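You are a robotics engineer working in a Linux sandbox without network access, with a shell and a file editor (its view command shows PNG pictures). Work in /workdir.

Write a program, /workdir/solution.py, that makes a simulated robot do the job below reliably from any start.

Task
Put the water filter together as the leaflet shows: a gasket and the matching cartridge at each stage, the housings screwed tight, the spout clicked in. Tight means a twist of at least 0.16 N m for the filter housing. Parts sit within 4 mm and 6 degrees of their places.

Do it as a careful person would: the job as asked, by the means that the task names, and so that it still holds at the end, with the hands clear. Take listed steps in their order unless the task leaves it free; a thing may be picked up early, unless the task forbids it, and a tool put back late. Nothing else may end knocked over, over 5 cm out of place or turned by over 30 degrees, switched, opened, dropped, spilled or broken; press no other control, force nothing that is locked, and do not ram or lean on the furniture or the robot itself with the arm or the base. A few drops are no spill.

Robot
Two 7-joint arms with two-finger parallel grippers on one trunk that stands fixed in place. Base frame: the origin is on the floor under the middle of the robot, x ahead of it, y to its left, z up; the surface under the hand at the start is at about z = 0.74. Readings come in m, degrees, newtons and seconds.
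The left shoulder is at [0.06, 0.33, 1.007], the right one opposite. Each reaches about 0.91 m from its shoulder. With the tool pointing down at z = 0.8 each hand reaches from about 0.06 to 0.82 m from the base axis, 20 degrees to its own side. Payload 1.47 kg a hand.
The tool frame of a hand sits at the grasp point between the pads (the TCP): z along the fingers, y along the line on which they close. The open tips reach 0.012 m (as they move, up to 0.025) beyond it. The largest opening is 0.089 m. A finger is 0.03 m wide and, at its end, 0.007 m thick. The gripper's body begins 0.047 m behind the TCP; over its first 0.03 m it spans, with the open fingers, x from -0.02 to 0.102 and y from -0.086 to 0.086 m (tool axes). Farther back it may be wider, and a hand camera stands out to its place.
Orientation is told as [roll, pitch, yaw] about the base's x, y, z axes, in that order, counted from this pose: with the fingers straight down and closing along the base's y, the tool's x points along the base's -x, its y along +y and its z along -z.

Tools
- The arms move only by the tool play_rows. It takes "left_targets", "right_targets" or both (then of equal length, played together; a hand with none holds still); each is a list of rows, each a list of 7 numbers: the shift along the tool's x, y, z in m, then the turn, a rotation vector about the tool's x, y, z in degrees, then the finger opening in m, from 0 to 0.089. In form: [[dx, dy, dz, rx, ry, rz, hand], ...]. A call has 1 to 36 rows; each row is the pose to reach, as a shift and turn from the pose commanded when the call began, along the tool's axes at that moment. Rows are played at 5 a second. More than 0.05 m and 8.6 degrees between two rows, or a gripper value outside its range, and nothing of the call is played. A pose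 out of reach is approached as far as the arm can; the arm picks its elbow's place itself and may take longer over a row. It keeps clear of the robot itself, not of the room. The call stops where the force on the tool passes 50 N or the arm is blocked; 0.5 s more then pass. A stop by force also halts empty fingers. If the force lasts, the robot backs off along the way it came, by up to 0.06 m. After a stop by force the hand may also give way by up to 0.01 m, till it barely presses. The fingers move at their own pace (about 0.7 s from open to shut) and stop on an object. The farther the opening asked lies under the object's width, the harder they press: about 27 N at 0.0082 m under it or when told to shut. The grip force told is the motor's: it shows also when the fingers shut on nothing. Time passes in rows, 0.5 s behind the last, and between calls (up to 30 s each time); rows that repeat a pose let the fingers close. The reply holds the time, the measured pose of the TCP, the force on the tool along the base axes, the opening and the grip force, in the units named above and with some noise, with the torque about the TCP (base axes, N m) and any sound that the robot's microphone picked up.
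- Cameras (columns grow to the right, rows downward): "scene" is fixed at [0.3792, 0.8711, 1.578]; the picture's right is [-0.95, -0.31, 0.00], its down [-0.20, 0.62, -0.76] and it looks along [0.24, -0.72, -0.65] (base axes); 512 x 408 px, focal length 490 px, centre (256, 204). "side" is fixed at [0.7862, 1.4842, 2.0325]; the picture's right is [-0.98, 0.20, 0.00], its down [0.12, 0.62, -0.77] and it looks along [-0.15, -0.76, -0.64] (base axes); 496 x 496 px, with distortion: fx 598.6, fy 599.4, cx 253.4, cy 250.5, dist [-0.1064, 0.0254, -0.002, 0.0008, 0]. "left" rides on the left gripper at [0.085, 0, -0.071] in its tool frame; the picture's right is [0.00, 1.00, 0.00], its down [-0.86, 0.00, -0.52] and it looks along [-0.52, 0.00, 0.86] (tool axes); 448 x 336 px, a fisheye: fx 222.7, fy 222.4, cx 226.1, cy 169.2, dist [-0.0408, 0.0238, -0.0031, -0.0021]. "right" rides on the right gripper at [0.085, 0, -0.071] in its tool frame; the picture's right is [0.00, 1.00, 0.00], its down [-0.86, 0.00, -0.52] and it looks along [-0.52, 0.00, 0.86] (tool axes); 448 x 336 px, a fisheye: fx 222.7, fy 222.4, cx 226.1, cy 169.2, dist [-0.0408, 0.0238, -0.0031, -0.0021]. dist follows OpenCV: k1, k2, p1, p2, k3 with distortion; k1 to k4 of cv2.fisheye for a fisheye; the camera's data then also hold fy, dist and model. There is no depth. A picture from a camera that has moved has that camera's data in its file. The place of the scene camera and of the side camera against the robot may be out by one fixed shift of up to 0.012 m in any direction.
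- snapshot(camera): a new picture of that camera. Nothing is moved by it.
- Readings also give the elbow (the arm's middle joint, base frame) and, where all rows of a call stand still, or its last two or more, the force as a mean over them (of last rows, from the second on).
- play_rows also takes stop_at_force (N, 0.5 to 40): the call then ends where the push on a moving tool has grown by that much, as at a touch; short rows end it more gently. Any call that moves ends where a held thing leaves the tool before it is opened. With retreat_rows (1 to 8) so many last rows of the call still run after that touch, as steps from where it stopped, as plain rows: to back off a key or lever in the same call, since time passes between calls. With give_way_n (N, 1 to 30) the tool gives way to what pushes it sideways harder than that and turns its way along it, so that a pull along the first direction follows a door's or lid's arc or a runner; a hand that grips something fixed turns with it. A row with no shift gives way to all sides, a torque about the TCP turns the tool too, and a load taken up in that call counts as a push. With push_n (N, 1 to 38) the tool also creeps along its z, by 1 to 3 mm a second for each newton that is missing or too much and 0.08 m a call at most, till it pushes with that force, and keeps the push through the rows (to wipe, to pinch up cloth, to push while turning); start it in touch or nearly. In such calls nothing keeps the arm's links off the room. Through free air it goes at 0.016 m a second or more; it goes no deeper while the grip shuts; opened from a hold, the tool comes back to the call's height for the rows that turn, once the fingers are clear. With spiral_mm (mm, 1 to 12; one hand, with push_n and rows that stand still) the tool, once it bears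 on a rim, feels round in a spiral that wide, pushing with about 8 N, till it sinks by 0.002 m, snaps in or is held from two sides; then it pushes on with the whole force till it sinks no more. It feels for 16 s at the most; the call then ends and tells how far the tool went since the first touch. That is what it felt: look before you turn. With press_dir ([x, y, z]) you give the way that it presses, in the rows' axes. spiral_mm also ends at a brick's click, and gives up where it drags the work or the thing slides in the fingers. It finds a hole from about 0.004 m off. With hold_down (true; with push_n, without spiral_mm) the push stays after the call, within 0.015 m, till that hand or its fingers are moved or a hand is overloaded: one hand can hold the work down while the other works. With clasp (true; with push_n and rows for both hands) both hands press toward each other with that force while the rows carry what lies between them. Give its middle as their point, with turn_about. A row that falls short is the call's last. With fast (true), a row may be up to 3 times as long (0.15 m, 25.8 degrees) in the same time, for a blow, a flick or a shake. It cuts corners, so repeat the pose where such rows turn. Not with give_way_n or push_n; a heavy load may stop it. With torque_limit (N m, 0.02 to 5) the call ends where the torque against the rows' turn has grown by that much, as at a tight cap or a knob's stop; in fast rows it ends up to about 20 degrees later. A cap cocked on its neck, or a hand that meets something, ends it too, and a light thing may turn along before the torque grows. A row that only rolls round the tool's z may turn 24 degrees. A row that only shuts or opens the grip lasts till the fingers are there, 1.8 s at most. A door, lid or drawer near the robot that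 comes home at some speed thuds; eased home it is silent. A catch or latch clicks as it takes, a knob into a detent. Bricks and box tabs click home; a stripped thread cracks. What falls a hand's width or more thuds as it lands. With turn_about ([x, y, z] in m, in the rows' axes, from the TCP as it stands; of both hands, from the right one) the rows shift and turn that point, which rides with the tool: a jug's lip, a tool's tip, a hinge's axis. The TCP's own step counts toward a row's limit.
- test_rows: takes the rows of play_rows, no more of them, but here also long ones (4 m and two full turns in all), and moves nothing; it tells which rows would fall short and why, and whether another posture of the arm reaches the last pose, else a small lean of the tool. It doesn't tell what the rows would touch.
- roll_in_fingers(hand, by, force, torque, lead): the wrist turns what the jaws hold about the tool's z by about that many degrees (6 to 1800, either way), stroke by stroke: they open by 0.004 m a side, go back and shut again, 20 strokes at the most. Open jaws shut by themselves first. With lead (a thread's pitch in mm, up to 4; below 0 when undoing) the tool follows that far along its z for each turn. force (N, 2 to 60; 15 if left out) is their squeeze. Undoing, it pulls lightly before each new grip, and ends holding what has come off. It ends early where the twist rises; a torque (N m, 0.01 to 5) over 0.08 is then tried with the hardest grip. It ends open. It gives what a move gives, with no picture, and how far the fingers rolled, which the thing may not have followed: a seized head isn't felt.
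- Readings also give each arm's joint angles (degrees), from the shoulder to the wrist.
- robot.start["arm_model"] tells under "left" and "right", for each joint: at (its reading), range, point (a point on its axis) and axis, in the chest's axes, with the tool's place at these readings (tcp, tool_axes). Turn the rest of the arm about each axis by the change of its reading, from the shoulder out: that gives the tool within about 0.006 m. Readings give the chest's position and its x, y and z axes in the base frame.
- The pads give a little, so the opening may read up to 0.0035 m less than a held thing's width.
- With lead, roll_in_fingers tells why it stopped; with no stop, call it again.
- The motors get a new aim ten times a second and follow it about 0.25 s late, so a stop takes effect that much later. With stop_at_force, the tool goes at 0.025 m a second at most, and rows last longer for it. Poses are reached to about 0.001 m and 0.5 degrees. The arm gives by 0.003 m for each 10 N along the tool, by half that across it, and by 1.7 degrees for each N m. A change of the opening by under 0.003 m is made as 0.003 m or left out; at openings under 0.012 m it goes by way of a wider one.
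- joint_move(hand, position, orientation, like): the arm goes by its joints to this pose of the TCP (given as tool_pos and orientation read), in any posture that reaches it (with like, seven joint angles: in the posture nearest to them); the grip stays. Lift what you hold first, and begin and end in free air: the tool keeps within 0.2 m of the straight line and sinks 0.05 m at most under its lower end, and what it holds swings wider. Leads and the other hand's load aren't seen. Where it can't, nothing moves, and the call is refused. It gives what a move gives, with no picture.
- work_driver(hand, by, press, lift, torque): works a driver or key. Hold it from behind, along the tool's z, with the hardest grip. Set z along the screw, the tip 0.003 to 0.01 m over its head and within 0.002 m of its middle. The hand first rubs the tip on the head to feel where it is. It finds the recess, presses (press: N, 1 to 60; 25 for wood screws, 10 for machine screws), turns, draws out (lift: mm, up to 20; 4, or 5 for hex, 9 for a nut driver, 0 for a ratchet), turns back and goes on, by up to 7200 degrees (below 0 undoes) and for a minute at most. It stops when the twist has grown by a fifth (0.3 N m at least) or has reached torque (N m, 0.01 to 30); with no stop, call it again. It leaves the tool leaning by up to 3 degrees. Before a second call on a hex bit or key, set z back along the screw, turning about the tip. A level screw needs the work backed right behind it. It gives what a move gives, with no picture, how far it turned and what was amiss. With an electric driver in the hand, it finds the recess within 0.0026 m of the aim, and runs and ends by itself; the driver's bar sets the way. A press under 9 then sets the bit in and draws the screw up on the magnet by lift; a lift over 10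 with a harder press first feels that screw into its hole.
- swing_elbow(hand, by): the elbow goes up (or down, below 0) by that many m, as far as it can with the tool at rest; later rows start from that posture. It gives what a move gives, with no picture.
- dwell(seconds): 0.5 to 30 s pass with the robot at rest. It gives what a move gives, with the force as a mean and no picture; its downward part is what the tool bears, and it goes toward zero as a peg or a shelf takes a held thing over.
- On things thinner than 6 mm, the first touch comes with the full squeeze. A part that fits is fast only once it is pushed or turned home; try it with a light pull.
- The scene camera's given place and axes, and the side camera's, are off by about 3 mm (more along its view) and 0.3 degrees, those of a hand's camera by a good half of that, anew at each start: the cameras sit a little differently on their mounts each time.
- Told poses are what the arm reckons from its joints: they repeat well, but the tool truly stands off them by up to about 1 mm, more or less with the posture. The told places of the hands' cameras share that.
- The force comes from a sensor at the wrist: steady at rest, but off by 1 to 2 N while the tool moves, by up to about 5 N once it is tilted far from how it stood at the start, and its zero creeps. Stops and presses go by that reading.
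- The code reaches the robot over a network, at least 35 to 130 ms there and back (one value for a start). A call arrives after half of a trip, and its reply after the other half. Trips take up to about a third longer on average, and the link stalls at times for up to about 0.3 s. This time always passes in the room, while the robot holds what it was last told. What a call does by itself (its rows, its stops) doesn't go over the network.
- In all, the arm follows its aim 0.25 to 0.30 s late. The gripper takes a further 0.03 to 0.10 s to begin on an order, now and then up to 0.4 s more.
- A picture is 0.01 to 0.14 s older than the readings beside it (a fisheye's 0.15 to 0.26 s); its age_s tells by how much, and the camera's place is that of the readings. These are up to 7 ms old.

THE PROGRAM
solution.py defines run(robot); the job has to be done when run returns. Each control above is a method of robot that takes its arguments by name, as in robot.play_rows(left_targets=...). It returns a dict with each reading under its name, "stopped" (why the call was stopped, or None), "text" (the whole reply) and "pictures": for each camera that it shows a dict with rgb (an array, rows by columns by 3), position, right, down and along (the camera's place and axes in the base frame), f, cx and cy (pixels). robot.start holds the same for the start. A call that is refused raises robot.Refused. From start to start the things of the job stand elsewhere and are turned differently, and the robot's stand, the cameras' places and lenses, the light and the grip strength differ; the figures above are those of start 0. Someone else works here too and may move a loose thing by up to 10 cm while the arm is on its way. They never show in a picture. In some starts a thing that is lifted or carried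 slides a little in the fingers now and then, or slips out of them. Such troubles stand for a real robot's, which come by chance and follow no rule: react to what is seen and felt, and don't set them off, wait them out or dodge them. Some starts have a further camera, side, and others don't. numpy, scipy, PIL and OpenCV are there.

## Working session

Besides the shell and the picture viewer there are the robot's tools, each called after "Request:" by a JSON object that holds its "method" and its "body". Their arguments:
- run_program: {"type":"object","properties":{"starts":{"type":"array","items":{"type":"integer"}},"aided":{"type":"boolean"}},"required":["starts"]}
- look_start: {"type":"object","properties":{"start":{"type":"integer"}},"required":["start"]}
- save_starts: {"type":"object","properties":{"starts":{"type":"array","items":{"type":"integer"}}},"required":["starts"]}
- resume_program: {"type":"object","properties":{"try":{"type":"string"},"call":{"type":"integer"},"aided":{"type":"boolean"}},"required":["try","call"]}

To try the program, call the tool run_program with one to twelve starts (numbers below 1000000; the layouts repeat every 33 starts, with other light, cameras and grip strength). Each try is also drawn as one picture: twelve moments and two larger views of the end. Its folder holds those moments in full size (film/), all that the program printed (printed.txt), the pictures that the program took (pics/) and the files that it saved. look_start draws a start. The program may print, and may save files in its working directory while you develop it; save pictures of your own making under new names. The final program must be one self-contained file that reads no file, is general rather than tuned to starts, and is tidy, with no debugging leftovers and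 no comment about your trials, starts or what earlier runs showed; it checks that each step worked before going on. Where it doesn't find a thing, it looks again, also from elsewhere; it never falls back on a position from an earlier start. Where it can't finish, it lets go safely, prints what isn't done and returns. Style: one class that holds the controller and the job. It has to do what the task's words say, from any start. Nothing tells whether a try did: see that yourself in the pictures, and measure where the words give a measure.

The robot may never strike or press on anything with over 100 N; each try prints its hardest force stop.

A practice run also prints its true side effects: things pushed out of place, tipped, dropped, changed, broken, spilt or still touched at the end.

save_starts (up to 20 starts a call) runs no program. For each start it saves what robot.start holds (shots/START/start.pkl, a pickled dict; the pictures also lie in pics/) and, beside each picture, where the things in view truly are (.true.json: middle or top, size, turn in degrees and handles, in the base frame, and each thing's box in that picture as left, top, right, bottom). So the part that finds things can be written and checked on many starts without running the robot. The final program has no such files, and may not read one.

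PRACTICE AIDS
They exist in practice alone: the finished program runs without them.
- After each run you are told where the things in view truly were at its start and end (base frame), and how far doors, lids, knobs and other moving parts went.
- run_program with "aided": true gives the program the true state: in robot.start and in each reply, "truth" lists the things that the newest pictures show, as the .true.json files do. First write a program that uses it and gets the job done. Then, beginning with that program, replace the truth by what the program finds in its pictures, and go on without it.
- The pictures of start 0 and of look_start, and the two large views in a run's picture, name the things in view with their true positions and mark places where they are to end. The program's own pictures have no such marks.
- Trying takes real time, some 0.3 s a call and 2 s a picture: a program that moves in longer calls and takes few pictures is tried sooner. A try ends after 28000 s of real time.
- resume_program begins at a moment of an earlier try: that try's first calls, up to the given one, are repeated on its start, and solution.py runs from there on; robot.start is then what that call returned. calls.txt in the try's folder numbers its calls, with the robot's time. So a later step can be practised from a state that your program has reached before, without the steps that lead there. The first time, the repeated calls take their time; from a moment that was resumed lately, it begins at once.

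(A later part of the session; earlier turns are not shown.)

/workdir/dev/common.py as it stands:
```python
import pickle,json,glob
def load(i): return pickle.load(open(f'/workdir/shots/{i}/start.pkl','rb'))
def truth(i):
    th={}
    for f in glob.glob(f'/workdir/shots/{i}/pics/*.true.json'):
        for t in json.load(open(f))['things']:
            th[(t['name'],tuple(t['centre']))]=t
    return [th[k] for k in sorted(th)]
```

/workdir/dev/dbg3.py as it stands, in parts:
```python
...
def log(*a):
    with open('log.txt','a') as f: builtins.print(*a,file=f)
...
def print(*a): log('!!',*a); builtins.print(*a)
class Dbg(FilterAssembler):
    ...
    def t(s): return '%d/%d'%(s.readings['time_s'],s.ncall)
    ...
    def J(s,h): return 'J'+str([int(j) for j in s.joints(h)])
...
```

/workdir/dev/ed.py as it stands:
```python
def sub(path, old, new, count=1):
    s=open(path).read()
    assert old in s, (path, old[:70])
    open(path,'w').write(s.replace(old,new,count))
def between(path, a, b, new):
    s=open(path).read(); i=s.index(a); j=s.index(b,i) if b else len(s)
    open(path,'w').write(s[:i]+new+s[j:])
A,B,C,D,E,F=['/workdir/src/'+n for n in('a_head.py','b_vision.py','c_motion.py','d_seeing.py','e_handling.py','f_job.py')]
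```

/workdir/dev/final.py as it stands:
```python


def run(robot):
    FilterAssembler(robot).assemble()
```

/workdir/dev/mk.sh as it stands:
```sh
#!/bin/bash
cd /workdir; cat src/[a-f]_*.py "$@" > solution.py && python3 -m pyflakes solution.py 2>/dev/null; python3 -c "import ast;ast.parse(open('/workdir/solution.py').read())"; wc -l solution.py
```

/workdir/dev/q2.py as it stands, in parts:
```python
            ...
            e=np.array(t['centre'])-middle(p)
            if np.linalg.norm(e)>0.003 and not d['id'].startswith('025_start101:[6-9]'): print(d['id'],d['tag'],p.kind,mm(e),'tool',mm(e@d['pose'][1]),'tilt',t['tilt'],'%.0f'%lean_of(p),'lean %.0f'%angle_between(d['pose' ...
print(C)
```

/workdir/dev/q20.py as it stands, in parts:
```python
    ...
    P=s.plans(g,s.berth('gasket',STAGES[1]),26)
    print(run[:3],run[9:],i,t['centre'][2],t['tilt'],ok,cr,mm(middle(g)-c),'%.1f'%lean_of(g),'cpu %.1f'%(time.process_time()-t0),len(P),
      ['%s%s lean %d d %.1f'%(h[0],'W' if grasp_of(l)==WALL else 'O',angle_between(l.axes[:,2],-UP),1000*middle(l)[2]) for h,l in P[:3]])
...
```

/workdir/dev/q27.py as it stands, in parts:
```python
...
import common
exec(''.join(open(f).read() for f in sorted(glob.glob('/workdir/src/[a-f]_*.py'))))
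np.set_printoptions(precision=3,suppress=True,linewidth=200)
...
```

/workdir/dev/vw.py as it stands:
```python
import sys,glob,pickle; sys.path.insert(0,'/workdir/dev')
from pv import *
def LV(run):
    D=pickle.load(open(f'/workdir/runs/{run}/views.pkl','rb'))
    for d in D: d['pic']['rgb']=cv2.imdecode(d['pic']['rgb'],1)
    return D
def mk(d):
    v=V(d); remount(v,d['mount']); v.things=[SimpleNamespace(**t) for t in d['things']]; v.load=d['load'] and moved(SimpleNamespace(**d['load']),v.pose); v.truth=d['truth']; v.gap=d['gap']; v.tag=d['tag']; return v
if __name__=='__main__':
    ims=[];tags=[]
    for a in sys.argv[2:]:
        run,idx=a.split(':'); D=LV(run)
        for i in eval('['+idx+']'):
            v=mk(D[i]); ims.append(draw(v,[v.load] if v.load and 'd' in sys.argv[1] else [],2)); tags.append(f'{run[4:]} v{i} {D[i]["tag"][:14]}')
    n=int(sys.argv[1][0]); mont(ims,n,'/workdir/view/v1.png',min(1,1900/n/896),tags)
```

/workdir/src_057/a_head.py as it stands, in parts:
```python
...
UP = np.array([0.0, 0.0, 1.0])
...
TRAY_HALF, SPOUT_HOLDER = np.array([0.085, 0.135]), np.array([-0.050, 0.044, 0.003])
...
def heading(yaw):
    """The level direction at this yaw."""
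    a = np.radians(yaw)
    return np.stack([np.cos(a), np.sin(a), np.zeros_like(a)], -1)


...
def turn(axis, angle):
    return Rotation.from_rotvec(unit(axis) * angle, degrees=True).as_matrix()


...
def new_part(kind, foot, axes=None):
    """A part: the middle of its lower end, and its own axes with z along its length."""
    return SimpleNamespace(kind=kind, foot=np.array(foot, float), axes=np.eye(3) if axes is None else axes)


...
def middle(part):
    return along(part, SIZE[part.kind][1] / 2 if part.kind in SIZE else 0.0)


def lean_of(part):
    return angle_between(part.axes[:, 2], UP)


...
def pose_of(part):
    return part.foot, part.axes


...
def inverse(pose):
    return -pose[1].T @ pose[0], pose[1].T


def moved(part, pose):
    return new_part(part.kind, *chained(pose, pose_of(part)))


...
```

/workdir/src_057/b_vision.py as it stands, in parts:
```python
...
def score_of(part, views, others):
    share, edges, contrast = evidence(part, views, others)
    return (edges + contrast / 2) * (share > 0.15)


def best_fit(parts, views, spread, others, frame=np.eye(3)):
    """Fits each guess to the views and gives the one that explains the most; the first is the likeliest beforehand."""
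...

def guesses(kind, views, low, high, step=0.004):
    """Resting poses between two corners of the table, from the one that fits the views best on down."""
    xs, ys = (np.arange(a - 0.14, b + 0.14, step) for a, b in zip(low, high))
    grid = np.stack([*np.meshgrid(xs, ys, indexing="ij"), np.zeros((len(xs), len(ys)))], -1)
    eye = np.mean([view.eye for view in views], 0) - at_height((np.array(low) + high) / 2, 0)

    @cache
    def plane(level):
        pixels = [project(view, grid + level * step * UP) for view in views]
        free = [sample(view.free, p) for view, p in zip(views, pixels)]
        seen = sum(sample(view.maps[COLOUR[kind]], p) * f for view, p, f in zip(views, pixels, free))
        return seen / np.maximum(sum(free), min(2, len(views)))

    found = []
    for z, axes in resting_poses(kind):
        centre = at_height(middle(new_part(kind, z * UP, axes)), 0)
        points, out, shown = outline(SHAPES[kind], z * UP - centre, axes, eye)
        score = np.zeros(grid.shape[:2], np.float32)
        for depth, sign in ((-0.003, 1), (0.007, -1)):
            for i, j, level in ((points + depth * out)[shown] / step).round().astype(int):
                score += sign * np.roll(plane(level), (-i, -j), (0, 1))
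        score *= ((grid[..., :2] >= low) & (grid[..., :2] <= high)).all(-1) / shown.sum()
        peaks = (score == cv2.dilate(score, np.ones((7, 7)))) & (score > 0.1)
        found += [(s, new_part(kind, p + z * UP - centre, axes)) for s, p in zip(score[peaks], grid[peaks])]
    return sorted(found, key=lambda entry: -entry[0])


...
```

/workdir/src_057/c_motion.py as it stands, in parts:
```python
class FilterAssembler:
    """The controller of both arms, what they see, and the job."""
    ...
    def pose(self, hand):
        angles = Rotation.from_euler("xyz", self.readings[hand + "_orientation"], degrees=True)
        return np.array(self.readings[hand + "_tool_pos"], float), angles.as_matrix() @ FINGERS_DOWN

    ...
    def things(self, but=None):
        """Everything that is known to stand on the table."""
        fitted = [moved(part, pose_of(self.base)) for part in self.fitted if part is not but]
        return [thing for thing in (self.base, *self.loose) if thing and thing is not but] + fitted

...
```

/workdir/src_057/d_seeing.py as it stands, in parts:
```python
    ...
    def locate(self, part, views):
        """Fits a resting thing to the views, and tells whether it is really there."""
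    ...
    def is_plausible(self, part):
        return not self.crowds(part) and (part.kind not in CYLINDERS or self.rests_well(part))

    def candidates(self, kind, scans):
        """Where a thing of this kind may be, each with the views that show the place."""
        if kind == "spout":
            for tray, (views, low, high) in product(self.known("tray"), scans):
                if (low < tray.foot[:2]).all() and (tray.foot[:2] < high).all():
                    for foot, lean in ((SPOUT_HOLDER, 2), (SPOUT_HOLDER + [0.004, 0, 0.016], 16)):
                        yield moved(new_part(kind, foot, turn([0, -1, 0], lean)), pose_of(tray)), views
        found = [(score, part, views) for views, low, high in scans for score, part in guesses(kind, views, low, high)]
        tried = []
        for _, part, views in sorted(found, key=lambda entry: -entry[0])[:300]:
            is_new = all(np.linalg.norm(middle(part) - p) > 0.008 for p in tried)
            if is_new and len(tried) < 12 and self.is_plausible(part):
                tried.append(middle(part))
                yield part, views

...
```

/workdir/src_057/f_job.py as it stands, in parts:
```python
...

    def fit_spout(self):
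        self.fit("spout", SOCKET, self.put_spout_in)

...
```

View /workdir/runs/057_start342/film.png

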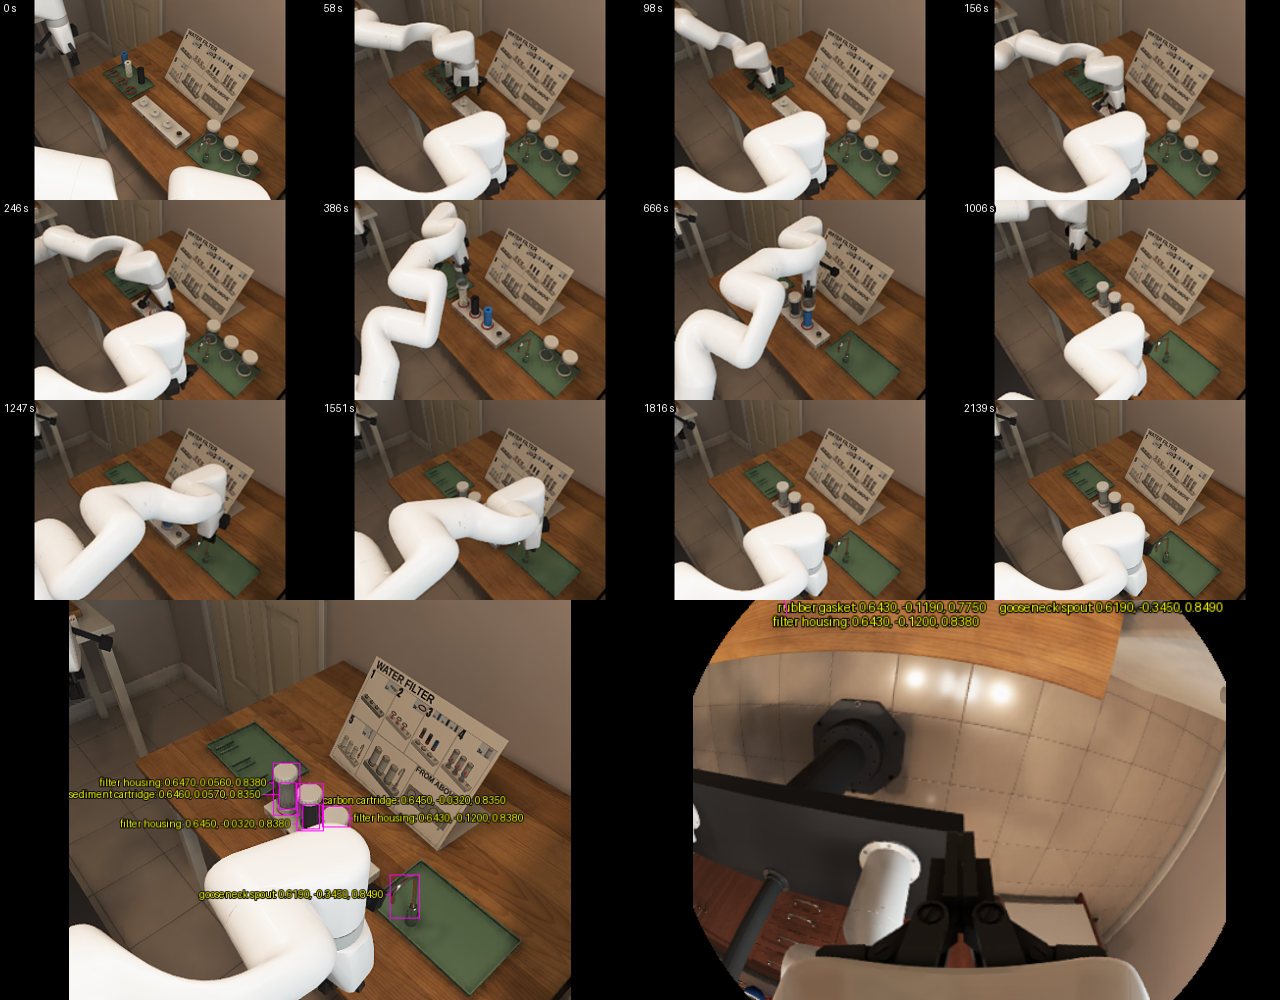

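```bash
cd /workdir; python3 dev/vw.py 3 057_start342:68,72,73,74,81,84; grep -l "spout slipped" runs/*/printed.txt
```

```text
runs/027_start0/printed.txt
runs/027_start10/printed.txt
runs/027_start12/printed.txt
runs/027_start17/printed.txt
runs/027_start6/printed.txt
runs/027_start8/printed.txt
runs/028_start0/printed.txt
runs/028_start10/printed.txt
runs/028_start12/printed.txt
runs/028_start17/printed.txt
runs/028_start6/printed.txt
runs/028_start8/printed.txt
runs/029_start10/printed.txt
runs/029_start12/printed.txt
runs/029_start14/printed.txt
runs/029_start140/printed.txt
runs/029_start17/printed.txt
runs/029_start41/printed.txt
runs/029_start45/printed.txt
runs/029_start83/printed.txt
runs/030_start14/printed.txt
runs/030_start140/printed.txt
runs/030_start17/printed.txt
runs/030_start45/printed.txt
runs/050_start332/printed.txt
runs/057_start342/printed.txt
```

View /workdir/view/v1.png

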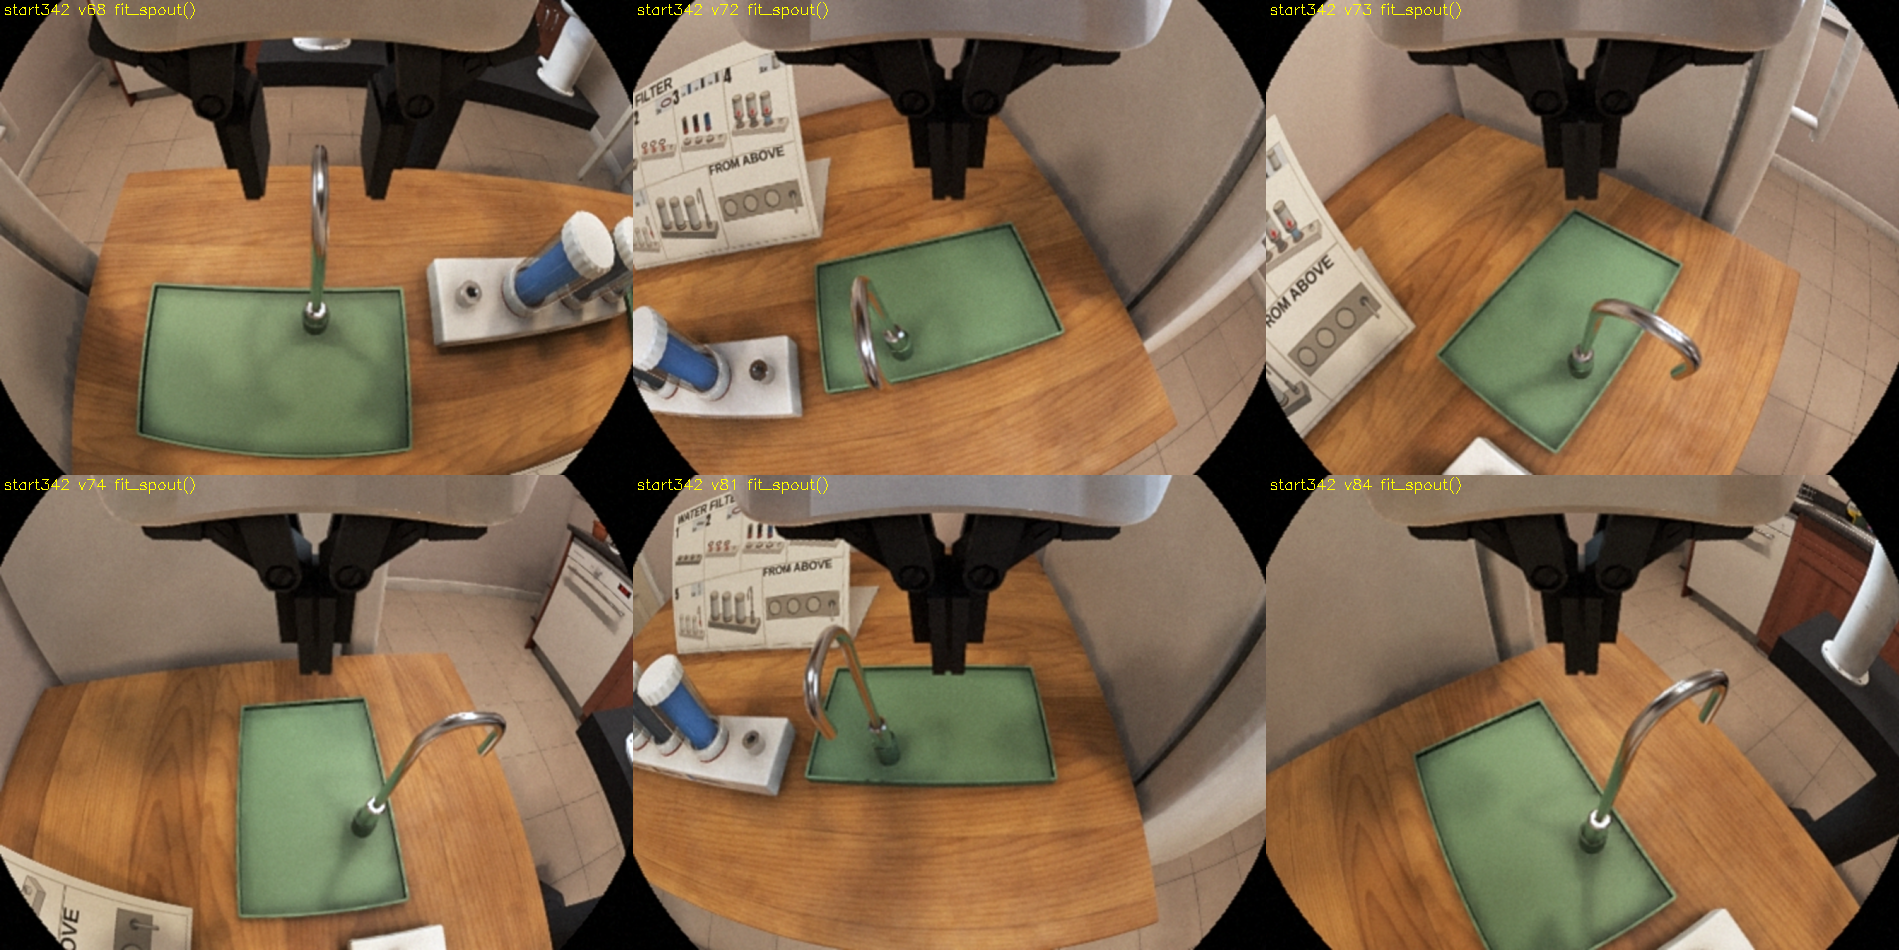

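```bash
cd /workdir/dev && python3 - <<'E'
from ed import *
sub(D,'''                    for foot, lean in ((SPOUT_HOLDER, 2), (SPOUT_HOLDER + [0.004, 0, 0.016], 16)):
                        yield moved(new_part(kind, foot, turn([0, -1, 0], lean)), pose_of(tray)), views
''','''                    yield best_fit(spouts_in_holder(tray), views, (0.002, 0.002, 0.004, 3, 3, 8), self.things()), views
''')
sub(B,'''def guesses(kind, views, low, high, step=0.004):''','''def spouts_in_holder(tray):
    """The ways in which the spout can stand in its holder: right down, or caught higher up and leaning."""
    return [moved(new_part("spout", SPOUT_HOLDER + rise * UP + (lean - 2) * 0.0003 * heading(yaw),
                           turn(UP, yaw) @ turn([0, -1, 0], lean)), pose_of(tray))
            for yaw in (0, 20, -20) for rise in (0, 0.008, 0.016) for lean in (2, 6, 11, 16) if rise or lean == 2]


def guesses(kind, views, low, high, step=0.004):''')
E
cd /workdir; cat > dev/q35.py <<'E'
import sys,pickle,time,glob,re; sys.path.insert(0,'/workdir/dev')
import common
from vw import mk
exec(''.join(open(f).read() for f in sorted(glob.glob('/workdir/src/[a-f]_*.py'))))
def mm(v): return '['+' '.join('%.0f'%(1000*x) for x in np.atleast_1d(v))+']'
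class R:
    def __init__(s,i): s.start={k:v for k,v in common.load(i).items() if k!='pictures'}
for f in sorted(glob.glob('/workdir/runs/*/views.pkl')):
    run=f.split('/')[-2]; L=open(f.replace('views.pkl','log.txt')).read()
    if 'spout slipped' not in L and 'spout is not' not in L: continue
    D=None; n=0
    for m in re.finditer(r'scan \(-0.35.*\n(?:.*(?:STRAIGHTEN|SWING).*\n)*\s+v(\d+) tray OK (\d)',L[L.find('fit_spout'):]):
        D=D or pickle.load(open(f,'rb')); i,k=int(m[1]),int(m[2]); g=D[i-k+1:i+1]; n+=1
        if n>3: break
        for d in g: d['pic']['rgb']=cv2.imdecode(d['pic']['rgb'],1)
        vs=[mk(d) for d in g]; T=vs[-1].things; s=FilterAssembler(R(int(run.split('start')[1])%33)); s.base=T[0]; s.table_middle=y=s.base.foot[1]
        s.loose=[t for t in T if t.kind=='tray']; s.fitted=[moved(x,inverse(pose_of(s.base))) for x in T[1:] if x.kind not in('tray','spout')]
        t0=time.process_time(); p,_=next(s.candidates('spout',[(vs,np.array([.445,y-.55]),np.array([.86,y-.15]))])); ok=s.locate(p,vs)
        u=[t for d in g for t in d['truth'] if 'spout' in t['name']]; c=middle(p)-0.028*p.axes[:,0]
        print(run,i,ok,s.is_plausible(p),'%.2f'%score_of(p,vs,s.things()),mm(c),'lean %.0f'%lean_of(p),u and (mm(c-u[0]['centre']),u[0]['tilt']),'cpu %.1f'%(time.process_time()-t0))
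E
python3 dev/q35.py
```

```text
027_start10 25 True True 0.64 [627 -280 847] lean 17 ('[-0 2 5]', 17) cpu 2.2
027_start12 29 True True 0.73 [624 -347 837] lean 1 ('[-1 0 0]', 2) cpu 2.1
027_start12 41 True True 0.72 [625 -347 837] lean 2 ('[-0 -0 0]', 2) cpu 2.9
027_start12 52 True True 0.73 [624 -347 837] lean 1 ('[-1 -0 -0]', 2) cpu 2.2
027_start17 30 False True 0.28 [643 -403 835] lean 2 ('[110 -195 69]', 105) cpu 2.2
027_start6 30 False True 0.32 [646 -299 837] lean 3 ('[107 -194 70]', 105) cpu 2.2
027_start8 25 False True 0.25 [636 -195 834] lean 2 ('[36 -18 80]', 96) cpu 2.2
027_start8 38 False True 0.26 [636 -195 829] lean 3 ('[-107 -92 58]', 106) cpu 2.2
028_start10 25 False True 0.38 [632 -262 836] lean 17 ('[24 -1 82]', 96) cpu 2.1
028_start12 25 False True 0.44 [624 -346 833] lean 2 ('[32 -87 80]', 96) cpu 1.4
028_start6 31 False True 0.28 [646 -300 838] lean 3 ('[110 -191 71]', 105) cpu 1.7
028_start8 25 False True 0.28 [637 -194 831] lean 2 ('[25 -90 78]', 96) cpu 1.6
029_start10 25 True True 0.75 [626 -282 844] lean 16 ('[-1 0 2]', 16) cpu 2.0
029_start12 25 False True 0.47 [616 -332 840] lean 11 ('[13 99 87]', 95) cpu 1.7
029_start12 32 False True 0.50 [624 -359 830] lean 4 ('[21 65 77]', 95) cpu 1.5
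029_start140 29 False True 0.38 [635 -196 834] lean 2 ('[80 -152 61]', 86) cpu 2.0
029_start140 40 False True 0.35 [635 -196 831] lean 4 ('[80 -152 58]', 86) cpu 3.0
029_start140 52 False True 0.37 [636 -197 835] lean 2 ('[81 -153 62]', 86) cpu 2.2
029_start17 31 False True 0.30 [643 -402 834] lean 2 ('[101 -184 66]', 106) cpu 2.2
029_start41 25 False True 0.34 [636 -194 834] lean 3 ('[35 -25 80]', 96) cpu 2.2
029_start45 31 False True 0.29 [624 -347 837] lean 3 ('[89 -172 70]', 105) cpu 2.2
029_start45 42 False True 0.25 [623 -346 836] lean 3 ('[88 -171 69]', 105) cpu 2.8
029_start45 54 False True 0.32 [623 -348 835] lean 4 ('[88 -173 68]', 105) cpu 1.8
029_start83 25 False True 0.36 [643 -399 833] lean 2 ('[16 -84 80]', 95) cpu 1.8
057_start342 74 True True 0.84 [619 -345 848] lean 6 [] cpu 1.7
057_start342 84 True True 0.71 [620 -345 848] lean 6 [] cpu 2.0
057_start342 99 True True 0.67 [620 -345 845] lean 6 [] cpu 2.0
```

```bash
cd /workdir; cat > dev/_j.py <<'E'
def run(robot):
    s=Dbg(robot); h='left'
    log(s.J(h),mm(s.pose(h)[0]),s.pose(h)[1][:,2])
    for i in range(8):
        r=robot.snapshot(camera='scene'); log(r['time_s'],[(t['centre'],t['tilt'],t['yaw']) for t in r.get('truth',[]) if 'mineral' in t['name']])
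E
dev/mk.sh dev/dbg3.py dev/_j.py; grep -c . runs/057_start339/calls.txt; for f in runs/0{39,45,49,57}*/log.txt; do grep -B4 "slipped" $f 2>/dev/null | grep -E "grip|STOP|slipped|thud" | cut -c1-75 | tr '\n' '|' | sed "s#^#$(echo $f | cut -d/ -f2) #; s/  */ /g; s/$/\n/"; done
```

```text
1733 solution.py
948
045_start228 215/159 grip left mineral lean 10 twist 331 gap 0.0373 24.5 miss [0.4 0.| 218/162 play_rows STOP stopped in row 5 (left hand): the held thing left|!! Trouble: the mineral slipped out of the fingers.|
045_start300 224/168 grip left mineral lean 0 twist 242 gap 0.0369 21.6 miss [0.5 0.1| 228/171 play_rows STOP stopped in row 7 (left hand): the held thing left|!! Trouble: the mineral slipped out of the fingers.|
045_start304 789/466 play_rows ['heard: thud']| 789/466 play_rows STOP stopped in row 5 (right hand): the held thing lef|!! Trouble: the housing slipped out of the fingers.|
045_start306 346/241 play_rows STOP stopped in row 4 (left hand): the held thing left|!! Trouble: the carbon slipped out of the fingers.|
045_start307 268/199 grip left carbon lean 0 twist 334 gap 0.0377 26.7 miss [0.1 -0.2| 271/202 play_rows STOP stopped in row 4 (left hand): the held thing left|!! Trouble: the carbon slipped out of the fingers.| 303/230 grip left carbon lean 0 twist 109 gap 0.0372 26.1 miss [0.5 -0.0| 309/233 play_rows STOP stopped in row 19 (left hand): the held thing lef|!! Trouble: the carbon slipped out of the fingers.|
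045_start309 277/199 grip left carbon lean 0 twist 22 gap 0.0372 27.8 miss [0.6 -0.1 | 282/202 play_rows STOP stopped in row 14 (left hand): the held thing lef|!! Trouble: the carbon slipped out of the fingers.|
045_start310 238/169 grip left mineral lean 10 twist 337 gap 0.0376 25.8 miss [-0.3 -| 246/172 play_rows STOP stopped in row 30 (left hand): the held thing lef|!! Trouble: the mineral slipped out of the fingers.| 343/241 grip left carbon lean 0 twist 323 gap 0.0353 25.7 miss [1.0 0.1 | 349/244 play_rows STOP stopped in row 21 (left hand): the held thing lef|!! Trouble: the carbon slipped out of the fingers.|
049_start315 235/174 play_rows STOP stopped in row 8 (left hand): the held thing left|!! Trouble: the mineral slipped out of the fingers.| 374/278 grip left sediment lean 0 twist 34 gap 0.038 27.5 miss [0.1 -0.3| 379/281 play_rows STOP stopped in row 16 (left hand): the held thing lef|!! Trouble: the sediment slipped out of the fingers.| 487/378 grip right housing lean 10 twist 230 gap 0.0581 28.1 miss [0.1 -| 490/381 play_rows STOP stopped in row 8 (right hand): the held thing lef|!! Trouble: the housing slipped out of the fingers.|
049_start316 378/282 grip right housing lean 25 twist 206 gap 0.058 27.6 miss [0.4 0.| 380/285 play_rows STOP stopped in row 5 (right hand): the held thing lef|!! Trouble: the housing slipped out of the fingers.|
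057_start339 231/165 grip left mineral lean 10 twist 331 gap 0.0376 27.4 miss [-0.1 0| 236/168 play_rows ['heard: thud']| 236/168 play_rows STOP stopped in row 18 (left hand): the held thing lef| 238/169 dwell ['heard: thud']|!! Trouble: the mineral slipped out of the fingers.|
057_start342 783/410 grip right spout lean 2 twist 181 gap 0.009 27.9 miss [0.0 -0.5 | 785/411 play_rows STOP stopped in row 7 (right hand): the held thing lef|!! Trouble: the spout slipped out of the fingers.|
057_start345 97/70 grip left gasket lean 0 twist 16 gap 0.0336 1.7 miss [-0.0 0.3 1.7|!! Trouble: the gasket slipped out of the fingers.|
```

Request:
{"method": "resume_program", "body": {"try": "057_start339", "call": 168, "aided": true}}

```text
start 339: the program crashed; ended at 237 s after 1 calls; force stops 0; side effects: purifier cell2 on the floor; picture: runs/058_start339/film.png
truly, at the start (base frame, m): rubber gasket middle [0.688, 0.461, 0.755], turned -92.0 degrees; sediment cartridge middle [0.769, 0.371, 0.791], turned -92.0 degrees; rubber gasket middle [0.685, 0.373, 0.755], turned -92.0 degrees; carbon cartridge middle [0.764, 0.307, 0.791], turned -67.0 degrees; rubber gasket middle [0.683, 0.285, 0.755], turned -92.0 degrees; mineral cartridge middle [0.772, 0.459, 0.791], turned -92.0 degrees; filter housing middle [0.735, -0.203, 0.804], turned -90.0 degrees; filter housing middle [0.714, -0.29, 0.773], turned -170.0 degrees; filter housing middle [0.735, -0.379, 0.804], turned -90.0 degrees; gooseneck spout middle [0.625, -0.247, 0.837], turned -90.0 degrees
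truly, at the end (base frame, m): rubber gasket middle [0.645, 0.156, 0.775], turned -135.0 degrees; sediment cartridge middle [0.769, 0.371, 0.791], turned -92.0 degrees; rubber gasket middle [0.645, 0.068, 0.775], turned -90.0 degrees; carbon cartridge middle [0.765, 0.307, 0.791], turned -67.0 degrees; rubber gasket middle [0.645, -0.02, 0.775], turned -90.0 degrees; mineral cartridge middle [0.289, 0.38, 0.106], turned -136.0 degrees; filter housing middle [0.735, -0.203, 0.804], turned -90.0 degrees; filter housing middle [0.714, -0.29, 0.773], turned -170.0 degrees; filter housing middle [0.735, -0.379, 0.804], turned -90.0 degrees; gooseneck spout middle [0.625, -0.247, 0.837], turned -90.0 degrees; parts tray middle [0.727, 0.372, 0.746], turned -92.0 degrees; filter base middle [0.645, 0.038, 0.772], turned -90.0 degrees
Traceback (most recent call last):
  File "solution.py", line 1733, in run
    r=robot.snapshot(camera='scene'); log(r['time_s'],[(t['centre'],t['tilt'],t['yaw']) for t in r.get('truth',[]) if 'mineral' in t['name']])
                                          ~^^^^^^^^^^
KeyError: 'time_s'
```

```bash
cd /workdir; cat runs/058_start339/log.txt; ls runs/058_start339/pics
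```

```text
J[20, 1, -12, 133, 7, 37, 148] [519.9 259.0 878.2] [ 0.1 -0.1 -1. ]
199_scene.json
199_scene.png
```

```bash
cd /workdir; dev/mk.sh dev/final.py; python3 dev/lint.py; wc -l solution.py src/*.py; diff -r src src_057 | head -100
```

```text
1655 solution.py
unused run
no such set() unused set()
long lines 0
  1655 solution.py
   260 src/a_head.py
   347 src/b_vision.py
   313 src/c_motion.py
   265 src/d_seeing.py
   249 src/e_handling.py
   217 src/f_job.py
  3306 total
diff -r src/b_vision.py src_057/b_vision.py
294,300d293
< def spouts_in_holder(tray):
<     """The ways in which the spout can stand in its holder: right down, or caught higher up and leaning."""
<     return [moved(new_part("spout", SPOUT_HOLDER + rise * UP + (lean - 2) * 0.0003 * heading(yaw),
<                            turn(UP, yaw) @ turn([0, -1, 0], lean)), pose_of(tray))
<             for yaw in (0, 20, -20) for rise in (0, 0.008, 0.016) for lean in (2, 6, 11, 16) if rise or lean == 2]
< 
< 
diff -r src/d_seeing.py src_057/d_seeing.py
106c106,107
<                     yield best_fit(spouts_in_holder(tray), views, (0.002, 0.002, 0.004, 3, 3, 8), self.things()), views
---
>                     for foot, lean in ((SPOUT_HOLDER, 2), (SPOUT_HOLDER + [0.004, 0, 0.016], 16)):
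>                         yield moved(new_part(kind, foot, turn([0, -1, 0], lean)), pose_of(tray)), views
```

```bash
cd /workdir; (timeout 550 python3 dev/q25.py 0 > /tmp/q25_0.txt 2>&1 & timeout 550 python3 dev/q25.py 1 > /tmp/q25_1.txt 2>&1; wait); tail -25 /tmp/q25_0.txt; echo; tail -25 /tmp/q25_1.txt
```

```text
100 cpu 14 worst 2  ; 102 cpu 13 worst 1  ; 108 cpu 15 worst 3  ; 116 cpu 11 worst 2  ; 127 cpu 11 worst 4  ; 130 cpu 13 worst 2  ; 22 cpu 15 worst 2  ; 25 cpu 12 worst 2  ; 27 cpu 13 worst 1  ; 0 cpu 12 worst 1  ; 12 cpu 13 worst 3  ; 6 cpu 9 worst 2  ; 14 cpu 10 worst 1  ; 41 cpu 10 worst 2  ; 83 cpu 10 worst 2  ; 153 cpu 10 worst 2  ; 155 cpu 13 worst 1  ; 158 cpu 13 worst 2  ; 162 cpu 15 worst 2  ; 164 cpu 14 worst 2  ; 178 cpu 15 worst 2  ; 224 cpu 11 worst 2  ; 228 cpu 17 worst 0  ; 301 cpu 13 worst 0  ; 303 cpu 9 worst 0  ; 305 cpu 9 worst 0  ; 307 cpu 14 worst 0  ; 309 cpu 11 worst 0  ; 311 cpu 13 worst 0  ; 313 cpu 15 worst 0  ; 315 cpu 13 worst 0  ; 317 cpu 9 worst 0  ; 319 cpu 12 worst 0  ; 321 cpu 14 worst 0  ; 
101 cpu 12 worst 2  ; 104 cpu 15 worst 3  ; 112 cpu 14 worst 2  ; 120 cpu 15 worst 2  ; 129 cpu 12 worst 2  ; 131 cpu 13 worst 2  ; 23 cpu 14 worst 2  ; 26 cpu 14 worst 3  ; 29 cpu 13 worst 3  ; 10 cpu 13 worst 2  ; 17 cpu 12 worst 2  ; 8 cpu 13 worst 3  ; 140 cpu 9 worst 1  ; 45 cpu 10 worst 2  ; 150 cpu 10 worst 3  ; 154 cpu 11 worst 2  ; 157 cpu 15 worst 2  ; 160 cpu 15 worst 2  ; 163 cpu 14 worst 2  ; 167 cpu 12 worst 4  ; 203 cpu 15 worst 4  ; 226 cpu 15 worst 2  ; 300 cpu 14 worst 0  ; 302 cpu 11 worst 0  ; 304 cpu 13 worst 0  ; 306 cpu 10 worst 0  ; 308 cpu 12 worst 0  ; 310 cpu 14 worst 0  ; 312 cpu 12 worst 0  ; 314 cpu 11 worst 0  ; 316 cpu 11 worst 0  ; 318 cpu 14 worst 0  ; 320 cpu 13 worst 0  ; 322 cpu 14 worst 0  ; 
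```

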